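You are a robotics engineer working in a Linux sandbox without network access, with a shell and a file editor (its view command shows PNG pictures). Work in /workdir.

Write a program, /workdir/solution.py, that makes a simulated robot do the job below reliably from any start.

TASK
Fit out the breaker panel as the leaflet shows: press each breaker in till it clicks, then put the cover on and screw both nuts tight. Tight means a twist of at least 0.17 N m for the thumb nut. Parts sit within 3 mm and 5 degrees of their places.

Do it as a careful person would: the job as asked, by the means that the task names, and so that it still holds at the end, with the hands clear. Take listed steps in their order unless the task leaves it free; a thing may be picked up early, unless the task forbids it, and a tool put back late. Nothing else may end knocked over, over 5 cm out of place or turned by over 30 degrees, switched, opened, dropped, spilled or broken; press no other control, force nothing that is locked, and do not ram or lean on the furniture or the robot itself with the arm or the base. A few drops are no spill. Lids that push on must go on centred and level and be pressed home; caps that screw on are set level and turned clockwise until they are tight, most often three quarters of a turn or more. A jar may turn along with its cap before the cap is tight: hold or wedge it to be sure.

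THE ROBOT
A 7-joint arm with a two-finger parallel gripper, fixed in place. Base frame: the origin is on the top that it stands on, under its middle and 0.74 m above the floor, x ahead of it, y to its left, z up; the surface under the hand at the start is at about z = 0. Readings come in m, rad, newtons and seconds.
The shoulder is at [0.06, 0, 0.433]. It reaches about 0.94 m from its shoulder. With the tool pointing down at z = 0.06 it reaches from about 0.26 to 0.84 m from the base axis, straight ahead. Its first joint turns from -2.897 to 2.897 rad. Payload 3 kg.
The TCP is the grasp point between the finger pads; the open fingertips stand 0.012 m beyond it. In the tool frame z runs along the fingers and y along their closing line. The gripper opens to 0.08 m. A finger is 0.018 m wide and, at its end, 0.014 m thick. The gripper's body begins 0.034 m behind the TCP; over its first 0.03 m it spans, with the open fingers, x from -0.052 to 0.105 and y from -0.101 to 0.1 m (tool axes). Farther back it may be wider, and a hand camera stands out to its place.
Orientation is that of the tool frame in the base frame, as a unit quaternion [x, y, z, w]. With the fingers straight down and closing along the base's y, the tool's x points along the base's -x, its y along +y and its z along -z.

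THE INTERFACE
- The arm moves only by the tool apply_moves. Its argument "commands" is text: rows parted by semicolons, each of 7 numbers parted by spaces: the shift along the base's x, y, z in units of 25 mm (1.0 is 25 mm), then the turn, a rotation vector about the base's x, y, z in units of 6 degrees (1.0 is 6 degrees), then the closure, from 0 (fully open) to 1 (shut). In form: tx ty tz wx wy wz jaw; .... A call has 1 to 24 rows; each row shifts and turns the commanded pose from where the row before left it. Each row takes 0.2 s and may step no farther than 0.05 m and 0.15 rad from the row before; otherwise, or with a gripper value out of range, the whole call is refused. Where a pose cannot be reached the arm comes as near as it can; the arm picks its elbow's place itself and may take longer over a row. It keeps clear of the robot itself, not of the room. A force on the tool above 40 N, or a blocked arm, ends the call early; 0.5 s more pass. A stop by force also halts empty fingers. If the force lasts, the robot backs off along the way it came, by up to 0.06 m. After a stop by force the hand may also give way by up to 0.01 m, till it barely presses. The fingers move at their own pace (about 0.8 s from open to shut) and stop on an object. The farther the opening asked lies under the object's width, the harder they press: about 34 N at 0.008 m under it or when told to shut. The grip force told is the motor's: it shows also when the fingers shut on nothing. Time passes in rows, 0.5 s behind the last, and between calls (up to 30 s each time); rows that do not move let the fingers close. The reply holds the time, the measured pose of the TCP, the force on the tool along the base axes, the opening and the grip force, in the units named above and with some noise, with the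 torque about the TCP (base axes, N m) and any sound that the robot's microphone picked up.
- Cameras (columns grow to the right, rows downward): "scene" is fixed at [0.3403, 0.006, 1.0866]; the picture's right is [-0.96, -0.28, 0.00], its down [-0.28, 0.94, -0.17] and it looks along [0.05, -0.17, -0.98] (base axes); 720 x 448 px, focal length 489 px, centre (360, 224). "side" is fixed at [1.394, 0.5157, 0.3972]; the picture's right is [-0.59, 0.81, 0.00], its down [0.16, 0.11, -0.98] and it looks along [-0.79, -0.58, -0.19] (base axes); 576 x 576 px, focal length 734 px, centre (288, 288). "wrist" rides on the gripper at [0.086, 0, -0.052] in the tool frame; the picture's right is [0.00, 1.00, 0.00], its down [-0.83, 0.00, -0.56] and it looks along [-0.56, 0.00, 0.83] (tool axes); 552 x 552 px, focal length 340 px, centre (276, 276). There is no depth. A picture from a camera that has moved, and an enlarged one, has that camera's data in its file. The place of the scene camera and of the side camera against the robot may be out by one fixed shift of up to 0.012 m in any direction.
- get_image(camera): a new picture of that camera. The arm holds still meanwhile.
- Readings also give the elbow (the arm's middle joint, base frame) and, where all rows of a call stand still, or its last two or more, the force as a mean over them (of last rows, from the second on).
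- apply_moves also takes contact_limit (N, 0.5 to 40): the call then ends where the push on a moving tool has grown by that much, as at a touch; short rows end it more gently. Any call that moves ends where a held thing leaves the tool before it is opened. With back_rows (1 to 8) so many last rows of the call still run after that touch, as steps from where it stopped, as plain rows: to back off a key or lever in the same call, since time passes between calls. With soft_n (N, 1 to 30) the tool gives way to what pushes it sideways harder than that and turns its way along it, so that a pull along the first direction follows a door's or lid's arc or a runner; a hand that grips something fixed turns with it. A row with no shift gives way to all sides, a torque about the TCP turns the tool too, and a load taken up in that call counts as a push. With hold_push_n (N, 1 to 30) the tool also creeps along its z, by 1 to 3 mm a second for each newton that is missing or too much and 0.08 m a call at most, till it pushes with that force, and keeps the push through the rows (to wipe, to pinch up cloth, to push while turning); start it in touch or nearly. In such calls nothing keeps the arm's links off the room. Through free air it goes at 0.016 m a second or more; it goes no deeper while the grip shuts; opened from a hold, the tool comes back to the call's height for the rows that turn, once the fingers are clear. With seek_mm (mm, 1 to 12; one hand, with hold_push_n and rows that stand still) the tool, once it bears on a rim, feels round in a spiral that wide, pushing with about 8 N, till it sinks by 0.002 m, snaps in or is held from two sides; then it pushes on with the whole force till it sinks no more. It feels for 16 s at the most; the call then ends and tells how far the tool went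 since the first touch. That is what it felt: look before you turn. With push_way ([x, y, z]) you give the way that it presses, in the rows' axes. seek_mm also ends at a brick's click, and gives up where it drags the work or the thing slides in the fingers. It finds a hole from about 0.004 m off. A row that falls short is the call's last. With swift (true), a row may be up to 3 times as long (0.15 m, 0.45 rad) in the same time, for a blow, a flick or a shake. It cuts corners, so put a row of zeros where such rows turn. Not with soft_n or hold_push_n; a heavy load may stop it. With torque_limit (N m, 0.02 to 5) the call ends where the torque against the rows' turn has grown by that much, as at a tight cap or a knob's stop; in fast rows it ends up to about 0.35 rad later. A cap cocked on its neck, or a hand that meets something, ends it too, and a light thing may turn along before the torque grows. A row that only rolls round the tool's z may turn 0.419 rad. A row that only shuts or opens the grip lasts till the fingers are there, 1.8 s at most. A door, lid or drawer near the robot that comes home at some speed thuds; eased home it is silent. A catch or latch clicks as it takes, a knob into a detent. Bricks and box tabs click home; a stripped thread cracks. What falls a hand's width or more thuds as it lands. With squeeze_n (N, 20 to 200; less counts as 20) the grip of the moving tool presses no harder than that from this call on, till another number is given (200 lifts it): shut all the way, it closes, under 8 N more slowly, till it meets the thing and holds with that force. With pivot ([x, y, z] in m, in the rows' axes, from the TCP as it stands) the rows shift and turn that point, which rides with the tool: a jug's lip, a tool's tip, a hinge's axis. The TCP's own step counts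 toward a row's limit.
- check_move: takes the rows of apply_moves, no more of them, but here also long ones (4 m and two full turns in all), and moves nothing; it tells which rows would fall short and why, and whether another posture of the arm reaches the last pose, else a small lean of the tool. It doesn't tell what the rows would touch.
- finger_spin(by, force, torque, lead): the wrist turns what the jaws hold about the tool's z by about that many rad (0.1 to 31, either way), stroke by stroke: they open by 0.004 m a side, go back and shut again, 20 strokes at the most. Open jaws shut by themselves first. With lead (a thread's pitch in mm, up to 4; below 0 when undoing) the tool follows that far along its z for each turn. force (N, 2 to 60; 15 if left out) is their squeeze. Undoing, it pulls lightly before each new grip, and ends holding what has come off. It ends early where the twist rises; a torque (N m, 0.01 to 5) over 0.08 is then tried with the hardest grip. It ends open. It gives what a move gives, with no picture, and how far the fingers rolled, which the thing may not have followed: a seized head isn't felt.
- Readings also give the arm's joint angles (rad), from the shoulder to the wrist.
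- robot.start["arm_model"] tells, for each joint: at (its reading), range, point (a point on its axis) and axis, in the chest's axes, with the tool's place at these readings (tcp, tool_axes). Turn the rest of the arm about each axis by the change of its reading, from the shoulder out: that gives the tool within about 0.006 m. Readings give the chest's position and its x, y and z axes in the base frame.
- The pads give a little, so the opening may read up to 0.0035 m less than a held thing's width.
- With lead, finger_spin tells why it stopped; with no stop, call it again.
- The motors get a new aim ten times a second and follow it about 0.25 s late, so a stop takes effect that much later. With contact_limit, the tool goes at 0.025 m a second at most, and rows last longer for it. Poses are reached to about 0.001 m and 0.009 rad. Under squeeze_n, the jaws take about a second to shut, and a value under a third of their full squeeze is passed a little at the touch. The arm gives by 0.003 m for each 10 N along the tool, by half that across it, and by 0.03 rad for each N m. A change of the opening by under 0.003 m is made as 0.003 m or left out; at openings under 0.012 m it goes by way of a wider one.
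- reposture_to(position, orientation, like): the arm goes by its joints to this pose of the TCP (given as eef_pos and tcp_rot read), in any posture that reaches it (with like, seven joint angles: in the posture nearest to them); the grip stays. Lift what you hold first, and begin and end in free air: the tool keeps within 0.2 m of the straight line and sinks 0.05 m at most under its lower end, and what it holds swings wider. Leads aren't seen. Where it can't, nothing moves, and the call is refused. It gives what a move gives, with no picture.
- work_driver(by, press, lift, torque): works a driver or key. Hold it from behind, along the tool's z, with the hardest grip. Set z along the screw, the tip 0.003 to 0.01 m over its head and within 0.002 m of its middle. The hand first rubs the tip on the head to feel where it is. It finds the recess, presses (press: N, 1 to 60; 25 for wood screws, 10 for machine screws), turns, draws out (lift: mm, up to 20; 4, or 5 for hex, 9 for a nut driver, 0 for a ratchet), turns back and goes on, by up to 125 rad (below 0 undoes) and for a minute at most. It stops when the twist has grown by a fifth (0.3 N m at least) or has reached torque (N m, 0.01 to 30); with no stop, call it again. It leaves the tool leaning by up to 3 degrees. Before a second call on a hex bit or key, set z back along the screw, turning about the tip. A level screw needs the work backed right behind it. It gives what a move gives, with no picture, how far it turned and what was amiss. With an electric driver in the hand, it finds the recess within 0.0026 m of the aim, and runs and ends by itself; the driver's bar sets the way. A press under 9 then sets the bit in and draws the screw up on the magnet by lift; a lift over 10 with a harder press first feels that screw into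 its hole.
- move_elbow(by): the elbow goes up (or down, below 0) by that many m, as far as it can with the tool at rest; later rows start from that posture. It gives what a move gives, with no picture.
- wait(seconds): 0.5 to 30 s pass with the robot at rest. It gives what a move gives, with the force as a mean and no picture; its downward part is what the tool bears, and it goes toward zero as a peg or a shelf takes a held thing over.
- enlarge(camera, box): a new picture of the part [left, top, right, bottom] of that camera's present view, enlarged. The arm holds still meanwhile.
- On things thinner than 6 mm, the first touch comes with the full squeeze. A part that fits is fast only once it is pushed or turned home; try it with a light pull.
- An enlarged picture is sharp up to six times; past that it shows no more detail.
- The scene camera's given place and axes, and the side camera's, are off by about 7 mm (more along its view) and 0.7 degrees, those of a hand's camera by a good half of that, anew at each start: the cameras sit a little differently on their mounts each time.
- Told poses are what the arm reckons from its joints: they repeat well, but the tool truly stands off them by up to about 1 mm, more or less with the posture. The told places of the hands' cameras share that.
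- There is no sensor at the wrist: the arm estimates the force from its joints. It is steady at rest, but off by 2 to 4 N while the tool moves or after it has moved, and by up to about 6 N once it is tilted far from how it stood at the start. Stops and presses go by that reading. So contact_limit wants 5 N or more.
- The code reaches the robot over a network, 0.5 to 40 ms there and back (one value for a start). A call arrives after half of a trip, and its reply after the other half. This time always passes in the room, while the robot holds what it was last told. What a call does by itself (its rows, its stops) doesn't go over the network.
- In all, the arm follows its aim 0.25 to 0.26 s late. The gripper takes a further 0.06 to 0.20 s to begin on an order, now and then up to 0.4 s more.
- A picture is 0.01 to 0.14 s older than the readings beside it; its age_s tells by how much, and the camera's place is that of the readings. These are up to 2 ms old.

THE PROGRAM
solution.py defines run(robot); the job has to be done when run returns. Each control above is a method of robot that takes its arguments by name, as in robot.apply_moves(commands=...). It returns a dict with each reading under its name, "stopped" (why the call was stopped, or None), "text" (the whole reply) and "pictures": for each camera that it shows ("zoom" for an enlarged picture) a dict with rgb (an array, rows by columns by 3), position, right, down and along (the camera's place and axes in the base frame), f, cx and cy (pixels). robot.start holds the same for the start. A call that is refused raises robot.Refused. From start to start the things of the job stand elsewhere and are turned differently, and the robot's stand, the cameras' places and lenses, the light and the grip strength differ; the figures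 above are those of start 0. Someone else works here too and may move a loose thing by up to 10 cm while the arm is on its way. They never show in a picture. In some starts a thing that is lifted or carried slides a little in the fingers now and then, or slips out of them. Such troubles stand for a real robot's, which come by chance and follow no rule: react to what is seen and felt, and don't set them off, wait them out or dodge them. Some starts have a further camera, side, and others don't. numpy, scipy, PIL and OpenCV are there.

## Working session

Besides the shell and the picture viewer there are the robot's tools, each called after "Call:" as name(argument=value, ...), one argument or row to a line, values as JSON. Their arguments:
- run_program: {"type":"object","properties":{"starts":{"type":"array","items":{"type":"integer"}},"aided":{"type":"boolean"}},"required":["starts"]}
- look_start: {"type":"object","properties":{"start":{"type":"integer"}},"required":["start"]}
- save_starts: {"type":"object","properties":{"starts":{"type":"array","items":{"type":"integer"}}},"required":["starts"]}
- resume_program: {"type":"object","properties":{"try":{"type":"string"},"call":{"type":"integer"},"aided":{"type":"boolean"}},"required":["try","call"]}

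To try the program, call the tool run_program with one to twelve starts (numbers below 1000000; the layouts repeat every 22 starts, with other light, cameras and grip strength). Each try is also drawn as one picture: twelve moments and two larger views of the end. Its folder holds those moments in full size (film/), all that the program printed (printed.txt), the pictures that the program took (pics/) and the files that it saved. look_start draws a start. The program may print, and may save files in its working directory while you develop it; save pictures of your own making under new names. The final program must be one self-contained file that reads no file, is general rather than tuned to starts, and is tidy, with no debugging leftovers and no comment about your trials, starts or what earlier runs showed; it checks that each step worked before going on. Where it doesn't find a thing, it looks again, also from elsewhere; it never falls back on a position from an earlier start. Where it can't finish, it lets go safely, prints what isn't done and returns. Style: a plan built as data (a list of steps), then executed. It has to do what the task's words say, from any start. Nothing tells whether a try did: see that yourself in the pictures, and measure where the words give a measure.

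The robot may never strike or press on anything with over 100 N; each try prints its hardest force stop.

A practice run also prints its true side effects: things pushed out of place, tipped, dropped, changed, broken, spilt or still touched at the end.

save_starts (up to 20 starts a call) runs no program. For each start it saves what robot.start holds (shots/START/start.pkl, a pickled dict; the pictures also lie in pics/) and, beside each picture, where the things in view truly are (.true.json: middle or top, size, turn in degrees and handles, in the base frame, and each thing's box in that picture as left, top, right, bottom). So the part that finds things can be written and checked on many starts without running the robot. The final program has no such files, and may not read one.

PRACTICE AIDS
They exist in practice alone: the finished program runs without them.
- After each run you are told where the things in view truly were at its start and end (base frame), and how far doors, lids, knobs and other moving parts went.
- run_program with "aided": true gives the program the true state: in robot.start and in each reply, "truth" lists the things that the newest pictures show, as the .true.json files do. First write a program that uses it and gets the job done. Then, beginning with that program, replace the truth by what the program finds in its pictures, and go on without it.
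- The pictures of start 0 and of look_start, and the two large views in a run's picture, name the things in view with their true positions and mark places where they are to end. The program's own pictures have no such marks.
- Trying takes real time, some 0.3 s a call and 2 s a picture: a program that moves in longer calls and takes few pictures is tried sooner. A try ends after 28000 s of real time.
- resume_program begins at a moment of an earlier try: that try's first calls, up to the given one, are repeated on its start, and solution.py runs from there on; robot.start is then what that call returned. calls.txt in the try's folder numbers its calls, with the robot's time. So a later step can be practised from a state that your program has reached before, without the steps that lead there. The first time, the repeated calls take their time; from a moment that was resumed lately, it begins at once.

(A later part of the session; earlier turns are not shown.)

```bash
cd /workdir && awk '{t=substr($0,2,6)+0; if (t>345 && t<520) print}' runs/041_start33/log.txt | cut -c1-230 | grep -v "groups\|tumbled\|grips for"; echo; awk '{t=substr($0,2,6)+0; if (t>960 && t<1050) print}' runs/041_start27/log.txt | cut -c1-200| grep -v "groups\|tumbled\|grips for"; echo;  awk '{t=substr($0,2,6)+0; if (t>1070 && t<1520) print}' runs/041_start32/log.txt | cut -c1-170| grep -v "groups\|tumbled\|grips for\|collar\|hover v"
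```

```text
[ 350.9] after blue v 55 0.85 258 [ 0.2   0.04  0.06  0.03  0.02 -0.32] exact 0.863 [ 0.13 -0.01  0.01 -0.03  0.06 -0.2 ]
[ 350.9] pick green w 0.065 lean 0.084 cost 0.852 play 0.014 roll 0.0 at [0.3771 0.5079 0.0136] 
[ 361.9]   hover v 56 True 0.856 [-0.91 -0.11 -1.91  0.08 -0.05  0.05]
[ 363.7]    [apply_moves t=366.8] stopped in row 13: the force on the tool passed its limit at 40 N (the readings are from after the stop); the commanded pose is now the measured one STOPPED [2.0, 0.1, 1.5]
[ 368.4] Trouble with the green breaker in slot 5: the green part was not reached, as the hand met something.
[ 390.8]    made out green 0.72 True [0.4135 0.4698 0.0124] 90.0
[ 390.8] pick green w 0.076 lean 30.0 cost 1.945 play 0.014 roll 0.0 at [0.4135 0.4698 0.0124] 
[ 413.6]   hover v 61 True 0.773 [ 0.89  0.73  0.26 -0.03  0.01  0.03]
[ 420.4]   shut 0.076 44.1 [2.6 0.2 2.1] [-0.02 -0.18 -0.12 -0.02 -0.16 -0.11]
[ 422.6]   in hand v 62 0.964 326 [ 0.45  0.21  0.18 -0.1   0.2  -0.05] gap 0.076 [ 2.   0.8 -0.5]
[ 435.6]   in hand v 63 0.952 326 [ 0.01 -0.01  0.01 -0.01  0.01  0.  ] gap 0.076 [ 1.5 -1.4 -0.1]
[ 439.7]    [apply_moves t=441.5] stopped in row 6: the force on the tool changed by as much as was asked; the commanded pose now lies on the row's line, as far along as the tool got STOPPED [1.7, -2.2, 1.3]
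[ 442.6]   put [ 0.0225  0.9748 -0.1694] [ 1.7 -2.3  1.3]
[ 446.7]   stands v 64 True 0.828 [ 0.54  0.8  -0.93  0.02  0.01  0.04]
[ 446.7] pick green w 0.044 lean 0.023 cost 0.376 play 0.014 roll 0.0 at [0.0117 0.4619 0.0368] 
[ 453.6]   hover v 65 True 0.792 [ 0.12  0.04  0.08  0.    0.04 -0.04]
[ 460.1]   shut 0.043 44.2 [ 1.2 -1.   0.7] [ 0.28  0.45 -0.28  0.09  0.06 -0.51]
[ 462.2]   in hand v 66 0.89 324 [ 0.03  0.14 -0.41  0.   -0.11  0.09] gap 0.043 [ 0.5 -1.  -0.8]
[ 476.7]   in hand v 67 0.789 324 [-0.09 -0.    0.12  0.    0.   -0.03] gap 0.043 [ 0.5  0.6 -0.4]
[ 476.7]   panel 0.988 474 [ 0.1  -0.28 -0.16 -0.   -0.    0.04]
[ 482.6]   in hand v 68 0.769 324 [-0.01 -0.01 -0.01  0.01  0.08 -0.03] gap 0.043 [0.1 0.7 2. ]
[ 482.6]   panel 0.952 459 [ 0.32 -0.17  0.25 -0.01 -0.03 -0.01]
[ 485.1]    [apply_moves t=486.7] stopped in row 6: the force on the tool changed by as much as was asked; the commanded pose now lies on the row's line, as far along as the tool got STOPPED [0.1, -0.5, 2.3]
[ 487.8]   touch 1.104 [ 0.1 -0.4  2.2]
[ 490.6]    [apply_moves t=491.4] heard: snap  [-3.1, -2.7, 26.9]
[ 491.4]   pressed True 0.004 [-3.1 -2.7 26.9]
[ 491.4]    [apply_moves t=492.4] heard: pop  [0.8, -1.4, -0.4]
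[ 497.4] after green v 69 0.885 255 [ 0.1  -0.59  1.15  0.09  0.04 -0.5 ] exact 0.884 [ 0.01 -0.47  0.8   0.17 -0.06 -0.35]
[ 497.4] pick yellow w 0.052 lean 45.24 cost 1.524 play 0.014 roll 0.0 at [0.1205 0.3073 0.0244] 
[ 511.6]   hover v 70 True 0.807 [ 0.88 -1.35 -0.72  0.26  0.01  0.19]
[ 518.1]   shut 0.052 43.8 [0.7 1.1 0.2] [ 0.05  0.83 -1.03  0.21  0.24 -0.12]

[ 971.5] after nut v 98 0.958 48 [-0.13 -0.14  0.86  0.    0.    0.  ] exact 0.938 [-0.14  0.13  0.37  0.   -0.   -0.  ]
[ 971.5] pick nut w 0.024 lean 15.015 cost 1.115 play 0.014 roll 0.0 at [0.6673 0.1088 0.0083] 
[ 985.9]     collar 10.0 2.88
[ 985.9]   hover v 99 True 0.692 [ 0.61  0.22 -0.03  0.    0.   -0.  ]
[ 993.3]   shut 0.023 40.9 [ 1.5 -0.7 -1.5] [-0.63  0.56 -0.1   0.3  -0.09  0.02]
[ 993.3]   lift [0.    0.    0.085]
[ 993.3]    [apply_moves t=995.4] stopped in row 9: the held thing left the tool; the commanded pose is now the measured one STOPPED [-0.3, -0.2, -1.0]
[ 996.6] Trouble with the back nut: the nut part has fallen.
[1017.1]     collar 140.536 60.938
[1017.1]    made out nut 0.851 False [0.6943 0.1085 0.0132] 90.092
[1017.1] Trouble with the back nut: the nut part offers no grip within reach.
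[1047.2]     collar 147.133 72.537
[1047.2]    made out nut 0.925 False [0.6944 0.1087 0.0124] 90.011
[1047.2] Trouble with the back nut: the nut part offers no grip within reach.

[1079.1] after nut v 111 0.958 48 [ 0.11 -0.11  0.42  0.   -0.    0.  ] exact 0.917 [0.09 0.05 0.14 0.   0.   0.  ]
[1079.1] pick nut w 0.024 lean 0.025 cost 0.979 play 0.014 roll 0.0 at [ 0.5069 -0.073   0.008 ] 
[1092.7]   shut 0.024 36.5 [0.3 0.8 0.9] [-0.06 -0.88 -0.09 -0.27 -0.01  0.24]
[1092.7]    [apply_moves t=1094.6] stopped in row 8: the held thing left the tool; the commanded pose is now the measured one STOPPED [0.4, 0.8, 0.9]
[1095.7] Trouble with the back nut: the nut part has fallen.
[1114.4]    made out nut 0.871 True [ 0.5054 -0.0741  0.0074] 0.001
[1114.4] pick nut w 0.024 lean 5.0 cost 1.296 play 0.014 roll 0.0 at [ 0.5054 -0.0741  0.0074] 
[1137.7]   shut 0.024 36.9 [ 1.   0.9 -0.3] [ 0.84 -0.41 -0.92 -0.09  0.08  0.38]
[1137.7]    [apply_moves t=1139.0] stopped in row 4: the held thing left the tool; the commanded pose is now the measured one STOPPED [-0.2, 0.1, 0.2]
[1140.1] Trouble with the back nut: the nut part has fallen.
[1158.7]    made out nut 0.908 True [ 0.5059 -0.0742  0.0077] 0.002
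[1158.7] pick nut w 0.024 lean 9.998 cost 2.893 play 0.007 roll 0.0 at [ 0.5059 -0.0742  0.0077] 
[1184.7]   shut 0.024 36.9 [0.  0.7 0.2] [-0.19  0.79 -0.4   0.06 -0.34  0.29]
[1186.9]   in hand v 129 0.952 67 [ 0.02 -0.3   0.98  0.16  0.34 -0.03] gap 0.024 [-0.2  1.  -0.8]
[1201.8]   in hand v 130 0.983 68 [ 0.16 -0.06 -0.06  0.   -0.2  -0.02] gap 0.024 [-0.3 -0.4 -0.3]
[1205.9]    [apply_moves t=1207.5] stopped in row 6: the force on the tool changed by as much as was asked; the commanded pose now lies on the row's line, as far along as
[1208.6]   put [-0.0969  0.103  -0.9536] [1.2 0.5 1. ]
[1212.5]   stands v 131 True 0.792 [-0.28  0.02  0.01 -0.   -0.    0.  ]
[1212.5] pick nut w 0.024 lean 0.003 cost 0.281 play 0.014 roll 0.0 at [0.3783 0.2789 0.0079] 
[1226.2]   shut 0.024 37.2 [ 0.1 -0.2  0.7] [ 0.04 -0.32 -0.22 -0.   -0.01 -0.02]
[1226.2]    [apply_moves t=1228.1] stopped in row 8: the held thing left the tool; the commanded pose is now the measured one STOPPED [-0.4, 0.4, -0.5]
[1229.2] Trouble with the back nut: the nut part has fallen.
[1247.2]    made out nut 0.823 False [0.4019 0.3062 0.0076] 179.997
[1247.2] pick nut w 0.024 lean 19.998 cost 3.634 play 0.014 roll 0.0 at [0.4019 0.3062 0.0076] astray
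[1270.4]   shut 0.023 37.0 [0.3 0.3 1.2] [-0.19 -0.09 -0.75 -0.01 -0.05  0.02]
[1272.6]   in hand v 141 0.94 75 [ 0.05 -0.27  0.54 -0.11  0.12  0.12] gap 0.023 [ 0.2  0.5 -0.5]
[1279.2]   in hand v 142 0.952 75 [-0.02 -0.05  0.02 -0.12  0.1   0.06] gap 0.023 [-1.7  0.6 -0.6]
[1283.2]    [apply_moves t=1285.0] stopped in row 6: the force on the tool changed by as much as was asked; the commanded pose now lies on the row's line, as far along as
[1286.1]   put [ 0.2529 -0.2322 -1.2141] [-0.1  0.9  0.3]
[1301.0]    made out nut 0.801 False [0.4394 0.3473 0.0111] 89.819
[1301.0] Trouble with the back nut: the nut part offers no grip within reach.
[1320.4]    made out nut 0.893 False [0.4395 0.3472 0.0128] 90.17
[1320.4] pick nut w 0.024 lean 50.417 cost 2.953 play 0.014 roll 0.0 at [0.4395 0.3472 0.0128] astray
[1338.7]   shut 0.024 37.3 [0.9 0.6 0.8] [-0.39  0.28  0.03  0.01 -0.02 -0.01]
[1338.7]    [apply_moves t=1340.3] stopped in row 6: the held thing left the tool; the commanded pose is now the measured one STOPPED [1.1, 0.3, 0.1]
[1341.4] Trouble with the back nut: the nut part has fallen.
[1357.4]    made out nut 0.785 False [0.4398 0.3705 0.012 ] 90.157
[1357.4] Trouble with the back nut: the nut part offers no grip within reach.
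[1375.0]    made out nut 0.754 False [0.4391 0.3707 0.0137] 90.019
[1375.0] pick nut w 0.024 lean 20.969 cost 2.451 play 0.014 roll 0.0 at [0.4391 0.3707 0.0137] astray
[1393.1]   shut 0.024 37.3 [ 0.3  1.1 -0.2] [ 1.26 -0.73  0.22 -0.01 -0.06  0.01]
[1395.3]   in hand v 173 0.916 72 [-0.42 -0.28  0.11  0.2  -0.35  0.08] gap 0.024 [ 0.5  0.7 -0.8]
[1399.7]   in hand v 174 0.986 72 [-0.04  0.04  0.06 -0.07  0.45 -0.1 ] gap 0.024 [-1.1  0.5  0.1]
[1405.7]   put [ 0.4583  0.4971 -2.2871] [0.1 1.3 0.2]
[1429.7]    made out nut 0.915 True [0.44   0.3645 0.0072] 0.001
[1429.7] pick nut w 0.024 lean 0.001 cost 0.393 play 0.014 roll 0.0 at [0.44   0.3645 0.0072] 
[1444.4]   shut 0.024 37.1 [0.1 0.6 0.6] [-0.11 -0.24  0.17 -0.07  0.25  0.36]
[1446.6]   in hand v 184 0.981 73 [ 0.4  -0.24 -0.33  0.3  -0.03  0.01] gap 0.024 [-1.3  0.9 -2.2]
[1448.9]    [reposture_to t=1450.2] stopped: the held thing left the tool; the commanded pose is now the measured one STOPPED [-0.8, 1.0, 0.0]
[1451.3] Trouble with the back nut: the nut part has fallen.
[1468.1]    made out nut 0.803 False [0.4279 0.2737 0.0076] 179.998
[1468.1] pick nut w 0.024 lean 15.001 cost 4.286 play 0.014 roll 0.0 at [0.4279 0.2737 0.0076] astray
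[1492.2]   shut 0.023 36.9 [-1.   1.2  0. ] [ 0.47 -0.13 -0.35  0.06  0.04  0.34]
[1494.3]   in hand v 193 0.987 76 [-0.61 -0.36  0.61  0.03 -0.17  0.07] gap 0.023 [-0.5  1.1 -0.6]
[1503.4]   in hand v 194 0.986 74 [-0.23 -0.06  0.16  0.    0.22  0.01] gap 0.023 [0.8 1.2 1.2]
[1509.1]   put [ 0.0507  0.1913 -2.0713] [0.2 0.8 2.1]
```

```bash
cd /workdir && grep -ho "heard: [a-z, ]*" runs/*/log.txt | sort | uniq -c | sort -rn; grep -H -B3 "heard: .*pop" runs/*/log.txt | cut -c1-160; grep -h "  pressed" runs/04*/log.txt | awk '{gsub(/[\[\]]/," "); print $3,$4,$NF}' | sort -k3 -n | awk 'NR%6==1' | tr '\n' ';'; echo; grep -h "^\[.*after \(red\|green\|blue\|yellow\)" runs/04*/log.txt | sed 's/.*exact//' | awk '{gsub(/[\[\]]/," "); print $4}' | sort -n | tr '\n' ' '
```

```text
    325 heard: snap  
     35 heard: thud  
     19 heard: snap 
      6 heard: thud 
      2 heard: pop  
      1 heard: pop 
runs/017_start14/log.txt-[ 941.2] torque 1.0 yaw -54.0 [0.069, 0.083] 1.733
runs/017_start14/log.txt-[ 942.1]    [finger_spin t=963.4] fingers rolled: 2.007 | strokes: 2  [0.4, -0.1, -0.7]
runs/017_start14/log.txt-[ 963.4] torque 1.0 yaw -54.0 [0.069, 0.083] 1.634
runs/017_start14/log.txt:[ 969.3]    [apply_moves t=970.2] heard: pop | stopped in row 3: the force on the tool passed its limit at 40 N (the readings are from 
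--
runs/033_start21/log.txt-[ 788.4]   hover v 106 True 1.0 [0. 0. 0. 0. 0. 0.]
runs/033_start21/log.txt-[ 795.8]   shut 0.044 41.9 [-3.6 -0.6  2.2] [ 0.48 -0.34  0.72 -0.27 -0.24 -0.34]
runs/033_start21/log.txt-[ 795.8]   lift [0.   0.   0.09]
runs/033_start21/log.txt:[ 795.8]    [apply_moves t=799.0] heard: pop  [-0.6, -1.2, -4.2]
--
runs/041_start33/log.txt-[ 487.8]   touch 1.104 [ 0.1 -0.4  2.2]
runs/041_start33/log.txt-[ 490.6]    [apply_moves t=491.4] heard: snap  [-3.1, -2.7, 26.9]
runs/041_start33/log.txt-[ 491.4]   pressed True 0.004 [-3.1 -2.7 26.9]
runs/041_start33/log.txt:[ 491.4]    [apply_moves t=492.4] heard: pop  [0.8, -1.4, -0.4]
True -0.302 -4.6;True -0.152 4.2;True 0.288 6.2;True 0.664 8.1;True -0.208 15.;True -0.173 16.6;True -0.212 18.7;True 0.025 20.4;True -0.033 21.3;True 0.225 23.2;True 0.061 24.2;True 0.1 25.;True 0.048 26.1;True -0.103 28.2;
-0.21 -0.12 -0.11 -0.09 -0.09 -0.09 -0.06 -0.05 -0.05 -0.05 -0.03 -0.03 -0.01 0.01 0.01 0.03 0.03 0.04 0.04 0.05 0.06 0.07 0.07 0.07 0.08 0.08 0.08 0.09 0.1 0.1 0.1 0.11 0.11 0.11 0.11 0.11 0.12 0.13 0.13 0.14 0.14 0.14 0.15 0.15 0.18 0.19 0.2 0.2 0.2 0.2 0.22 0.23 0.23 0.23 0.23 0.24 0.24 0.25 0.25 0.26 0.27 0.28 0.29 0.29 0.3 0.3 0.32 0.34 0.44 0.46 0.46 0.47 0.48 0.49 0.54 0.58 0.59 0.62 0.65 0.67 0.68 0.72 0.73 0.8 
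```

```bash
cd /workdir && ls src dev runs | head -150 && wc -l src/*.py
```

```text
dev:
_all.py
build.py
cal.pkl
e1.py
e10.py
e11.py
e12.py
e13.py
e2.py
e3.py
e4.py
e5.py
e6.py
e7.py
e8.py
e9.py
ed.py
edge0.py
edges.pkl
exlib.py
exp2.py
fitgeo.py
fitgeo2.py
fitgeo3.py
lib.py
mkworlds.py
mont.py
mount0.npy
panels.pkl
rec.py
resume.py
rows.pkl
src_v021
src_v025
src_v028
src_v029
src_v033
src_v036
src_v040
stuck
sumlog.py
surveys.pkl
t.py
t_19.py
t_21.py
t_any.py
t_arm.py
t_body.py
t_box.py
t_cal.py
t_cg.py
t_col.py
t_collar.py
t_collar2.py
t_collar3.py
t_conf.py
t_cov.py
t_det.py
t_drops.py
t_hand.py
t_leaf.py
t_leaf2.py
t_nb.py
t_nut.py
t_nut2.py
t_nut3.py
t_panel.py
t_ped.py
t_plan.py
t_rand.py
t_route.py
t_seat.py
t_show.py
t_slides.py
t_table.py
t_things.py
tri.py
w.py
worlds.pkl
x_common.py

runs:
003_start3
004_start0
005_start0
006_start0
007_start0
008_start0
009_start1
009_start11
009_start13
009_start14
009_start15
009_start3
009_start4
009_start5
009_start8
009_start9
010_start14
011_start14
012_start14
013_start14
014_start14
015_start14
016_start14
017_start14
018_start14
019_start14
020_start10
020_start2
020_start6
020_start7
021_start10
021_start2
021_start6
021_start7
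022_start6
023_start6
024_start6
025_start0
025_start1
025_start11
025_start13
025_start2
025_start7
026_start0
026_start10
026_start14
026_start17
026_start3
026_start9
027_start14
028_start0
028_start1
028_start11
028_start3
028_start4
028_start5
029_start0
029_start11
029_start12
029_start14
029_start8
029_start9
030_start11
031_start0
032_start16
032_start17
032_start18
   103 src/a_head.py
   141 src/b_shapes.py
   227 src/c_vision.py
    89 src/d_find.py
   173 src/e_arm.py
   193 src/f_hand.py
    63 src/g_grips.py
   270 src/h_parts.py
   225 src/j_bench.py
   156 src/k_survey.py
   240 src/l_plan.py
   183 src/m_carry.py
   179 src/n_fit.py
    91 src/z_run.py
  2333 total
```

```bash
cd /workdir && cat src/a_head.py src/f_hand.py
```

```text
"""Fit out the breaker panel: press in six breakers, put the cover on, tighten two thumb nuts.

Lengths are metres and poses are 4 x 4 matrices. The wrist camera is calibrated on the panel,
every part is located by fitting an edge model of it to pictures, and every hand pose is checked
against a box model of the table top and a model of the arm before the arm goes there.
"""
from contextlib import suppress
from copy import copy
from dataclasses import dataclass, replace
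from functools import cache, cached_property
from itertools import combinations, product

import cv2
import numpy as np
from scipy.sparse.csgraph import dijkstra
from scipy.spatial import ConvexHull
from scipy.spatial.transform import Rotation

MM = 0.001
DEG = np.pi / 180
X, Y, Z = np.eye(3)


class Trouble(Exception):
    """A step did not work."""


class Lost(Trouble):
    """A part is no longer known to be at the pose that it still has."""

    def __init__(self, part, how):
        super().__init__(f"the {part.kind} part {how}")
        self.part = part


# ---------------------------------------------------------------- poses

def unit(v):
    return np.asarray(v, float) / np.linalg.norm(v)


def frame(position=(0, 0, 0), axes=None):
    pose = np.eye(4)
    pose[:3, 3] = position
    if axes is not None:
        pose[:3, :3] = axes
    return pose


def shift(x=0.0, y=0.0, z=0.0):
    return frame((x, y, z))


def turn(axis, angle):
    return frame(axes=Rotation.from_rotvec(np.asarray(axis, float) * angle).as_matrix())


def twist(six):
    """The pose made of a shift and a rotation vector."""
    return frame(six[:3], cv2.Rodrigues(np.asarray(six[3:], float))[0])


def flat(x, y, yaw, z=0.0):
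    return shift(x, y, z) @ turn(Z, yaw)


def inverse(pose):
    return frame(-pose[:3, :3].T @ pose[:3, 3], pose[:3, :3].T)


def carry(pose, points):
    return np.asarray(points, float) @ pose[:3, :3].T + pose[:3, 3]


def rotation_vector(axes):
    return Rotation.from_matrix(axes).as_rotvec()


def apart(a, b):
    """Distance and angle between two poses."""
    cosine = (np.trace(a[:3, :3].T @ b[:3, :3]) - 1) / 2
    return np.linalg.norm(a[:3, 3] - b[:3, 3]), np.arccos(np.clip(cosine, -1, 1))


def near(a, b, distance, angle):
    off, askew = apart(a, b)
    return off <= distance and askew <= angle


def between(a, b, share):
    swing = rotation_vector(b[:3, :3] @ a[:3, :3].T) * share
    return frame(a[:3, 3] + share * (b[:3, 3] - a[:3, 3]),
                 Rotation.from_rotvec(swing).as_matrix() @ a[:3, :3])


def heading(v):
    return np.arctan2(v[1], v[0])


def levelled(pose, z=0.0):
    return flat(*pose[:2, 3], heading(pose[:3, 0]), z)


# ---------------------------------------------------------------- moving and looking

HOVER = 75 * MM          # this far back from a grip, the wrist camera looks right at it
ROOM = 25 * MM           # kept round the arm on its longer ways
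LOAD_ROOM = 12 * MM      # and round what it carries
BRINK = 0.18             # a part that falls farther inside the table's edge than this stays on the table
GIVE = 0.33 * MM         # of the arm for each newton


@dataclass
class Load:
    part: object
    pose: np.ndarray     # in the tool's frame
    taken: object        # the hold by which it was picked up


class Hand:
    """The robot's controls in terms of poses."""

    def __init__(self, robot):
        self.robot = robot
        self.arm = Arm(robot.start)
        self.random = np.random.default_rng(0)
        self.mount = np.eye(4)      # the wrist camera's true place against its told one
        self.cast = np.zeros(3)     # and the tint that it gives to grey
        self.closure = 0.0
        self.load = None
        self.clicks = 0
        self.note(robot.start)
        told = View(robot.start["pictures"]["wrist"]).told @ inverse(CAMERA)
        self.bias = shift(*self.pose[:3, 3] - told[:3, 3])      # between the camera's told place and the tool's

    def note(self, reply):
        self.reply = reply
        self.pose = frame(reply["eef_pos"], Rotation.from_quat(reply["tcp_rot"]).as_matrix())
        self.joints = np.array(reply["joint angles"], float)
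        self.gap = float(reply["finger_gap"])
        self.force = np.array(reply["ft_force"], float)
        sounds = reply.get("text", "").partition("heard:")[2].partition("\n")[0]
        self.clicks += "snap" in sounds or "click" in sounds
        return reply.get("stopped")

    def check(self, reply):
        """Note a reply and make sure that the load is still held; tells why the call was stopped, if it was."""
        stopped = self.note(reply)
        if self.load and stopped:
            self.note(self.robot.wait(seconds=0.6))
        if self.load and ("left the tool" in (stopped or "") or self.gap < self.load.taken.grip.width - 6 * MM):
            load, self.load = self.load, None
            load.part.pose = self.pose @ load.pose
            raise Lost(load.part, "has fallen")
        return stopped

    def send(self, steps, **options):
        """Run rows, each a shift and a rotation vector; tells why they were stopped, if they were."""
        rows = [" ".join(f"{value:.4f}" for value in (*step[:3] / (25 * MM), *step[3:] / (6 * DEG), self.closure))
                for step in steps]
        for first in range(0, len(rows), 24):
            stopped = self.check(self.robot.apply_moves(commands="; ".join(rows[first:first + 24]), **options))
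            if stopped:
                return stopped
        return None

    def move(self, goal, stride=15 * MM, **options):
        """Go straight to the goal."""
        way = offset(self.pose, goal)
        count = int(max(np.linalg.norm(way[:3]) / stride, np.linalg.norm(way[3:]) / 0.08)) + 1
        return self.send([way / count] * count + [np.zeros(6)], **options)

    def lower(self, goal, stride):
        """Go to the goal or till something is touched; tells how high over the goal the tool then is."""
        for _ in range(3):
            before = self.pose
            if not self.move(goal, stride, contact_limit=6) or near(self.pose, before, 2 * MM, 1) or near(self.pose, goal, 4 * MM, 1):
                break
        return self.pose[2, 3] - goal[2, 3]

    def ease(self):
        """Rise by as much as the arm has given under its push."""
        self.send([np.r_[max(self.force[2], 0) * GIVE * Z, 0, 0, 0], np.zeros(6)])

    def open(self, gap=FULL_GAP):
        self.closure = float(np.clip(1 - gap / FULL_GAP, 0, 1))
        self.load = None
        self.send([np.zeros(6)] * 3)

    def shut(self, squeeze=200):
        self.closure = 1.0
        self.send([np.zeros(6)] * 4, squeeze_n=squeeze)

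    def clearance(self, joints, obstacles):
        tools = self.arm.tools(joints)
        room = np.minimum(self.arm.clearance(joints, obstacles), obstacles.clearance(tools, PALM + fingers(self.gap)))
        if self.load:
            room = np.minimum(room, obstacles.clearance(tools, self.load.part.shape.hull, self.load.pose) * ROOM / LOAD_ROOM)
        return room

    def waypoints(self, ends, obstacles):
        """Clear postures that may lie on a way between two, which come first."""
        tools, blend = self.arm.tools(ends), np.linspace(*ends, 7)[1:6]
        inward = -np.c_[tools[:, :2, 3], np.zeros(2)]
        raised = [self.arm.solve([shift(*(rise * Z + pull * way)) @ tool for tool, way in zip(tools, inward)], ends, 20, 0)[0]
                  for rise, pull in ((0.04, 0), (0.1, 0), (0.1, 0.1), (0.2, 0.1), (0.3, -0.2), (0.02, 0), (0.065, 0))]
        shares = self.random.random((40, 1))
        scattered = [a + shares * (b - a) + self.random.normal(0, 0.2, (40, 7)) * self.random.random((40, 1)) * 2
                     for a, b in raised[1:4:2]]
        straight = [between(*tools, share) for share in np.arange(1, 6) / 6]
        series = [shift(z=rise) @ straight for rise in (0, 0.015, 0.04)]
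        for rise, places in product((0.01, 0.04), (straight, tools[[1] * 5])):
            series.append([frame(place[:3, 3] + rise * Z, tool[:3, :3]) for place, tool in zip(places, self.arm.tools(blend))])
        direct = [self.arm.solve(goals, blend, 20, 0)[0] for goals in series]
        nodes = np.clip(np.concatenate(raised + direct + scattered), self.arm.low, self.arm.high)
        return np.concatenate([ends, nodes[self.clearance(nodes, obstacles) > min(ROOM, self.clearance(ends, obstacles).min())]])

    def route(self, goal, obstacles, depth):
        """Postures from here to the goal posture, with clear ways between them; none if these waypoints give no way."""
        ends = np.array([self.joints, goal])
        tools, tight, nodes = self.arm.tools(ends), self.clearance(ends, obstacles), self.waypoints(ends, obstacles)
        lengths = 0.2 + np.linalg.norm((nodes[:, None] - nodes) * [1, 1.5, 1, 1, 0.5, 0.5, 0.3], axis=2)
        if self.load:      # is carried low and well inside the table, as it may fall
            track = np.array([self.arm.tools(way)[:, :3, 3].reshape(*lengths.shape, 3)
                              for way in np.linspace(nodes[:, None], nodes[None], 5)])
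            lengths += 8 * np.linalg.norm(np.diff(track, axis=0), axis=3).sum(0)
            lengths *= 1 + (12 * np.maximum(track[..., 2] - 0.1, 0) + 30 * np.maximum(BRINK - depth(track), 0)).mean(0)
        clear = {}

        def passable(a, b):
            if (a, b) not in clear:
                way = np.linspace(nodes[a], nodes[b], int(np.abs(nodes[b] - nodes[a]).max() / 0.03) + 2)
                gone = np.linalg.norm(self.arm.tools(way)[:, None, :3, 3] - tools[:, :3, 3], axis=2)
                needed = np.minimum(ROOM, (tight - 2 * MM + 0.08 * gone).min(1))
                clear[a, b] = (self.clearance(way, obstacles) > needed).all()
            lengths[a, b] *= clear[a, b]
            return clear[a, b]

        for _ in range(400):
            before, path = dijkstra(lengths, indices=0, return_predecessors=True)[1], [1]
            while path[0] > 0:
                path.insert(0, before[path[0]])
            if path[0] < 0:
                break
            if all(passable(a, b) for a, b in zip(path, path[1:])):
                return list(nodes[path])
        return []

    def reposture(self, joints, halvings=4):
        """Go to a posture that is not far off, in smaller steps where the arm declines that."""
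        tool = self.arm.tools(joints)[0]
        try:
            stopped = self.check(self.robot.reposture_to(position=tool[:3, 3].tolist(), like=joints.tolist(),
                                                         orientation=Rotation.from_matrix(tool[:3, :3]).as_quat().tolist()))
        except self.robot.Refused as refusal:
            dbg('Refused', halvings, self.joints, joints) if halvings < 3 else None
            if not halvings:
                raise Trouble(f"the arm declines its way: {refusal}") from None
            self.reposture((self.joints + joints) / 2, halvings - 1)
            return self.reposture(joints, halvings - 1)
        if stopped:
            raise Trouble(f"the arm was stopped on its way: {stopped}")

    def travel(self, goal, obstacles, depth=None):
        """Go to a posture round the obstacles; with a load slowly, and minding its depth inside the table's edges."""
        path = next(filter(None, (self.route(goal, obstacles, depth) for _ in range(4))), None)
        if not path:
            raise Trouble("no clear way for the arm")
        for a, b in zip(path, path[1:]):
            count = (np.abs(b - a) / [0.5, 0.5, 0.5, 0.5, 1, 1, 1.5]).max()
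            if self.load:
                track = self.arm.tools(np.linspace(a, b, 9))[:, :3, 3]
                count = max(count, np.linalg.norm(np.diff(track, axis=0), axis=1).sum() / (35 * MM))
            for joints in np.linspace(a, b, int(count) + 2)[1:]:
                self.reposture(joints)

    def view(self, picture):
        """A picture from the wrist, which also tells the tool's pose more finely than the readings do."""
        view = View(picture, self.cast)
        view.told = self.bias @ view.told
        view.pose = view.told @ self.mount
        self.pose = view.told @ inverse(CAMERA)
        view.blinds = [(self.pose, [solid + [[-1.5 * MM], [1.5 * MM]] for solid in fingers(self.gap)])]
        return view

    def look(self):
        return self.view(self.robot.get_image(camera="wrist")["pictures"]["wrist"])

    def zoom(self, wide, point, size):
        """An enlargement of the wide view, of a square of this size round a point."""
        half = np.clip(size / 2 * wide.scale(point), wide.size[0] / 12, wide.size.min() / 2)
        middle = np.clip(wide.project(point), half, wide.size - half)
        square = [int(round(value)) for value in (*(middle - half), *(middle + half))]
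        return self.view(self.robot.enlarge(camera="wrist", box=square)["pictures"]["zoom"])
```

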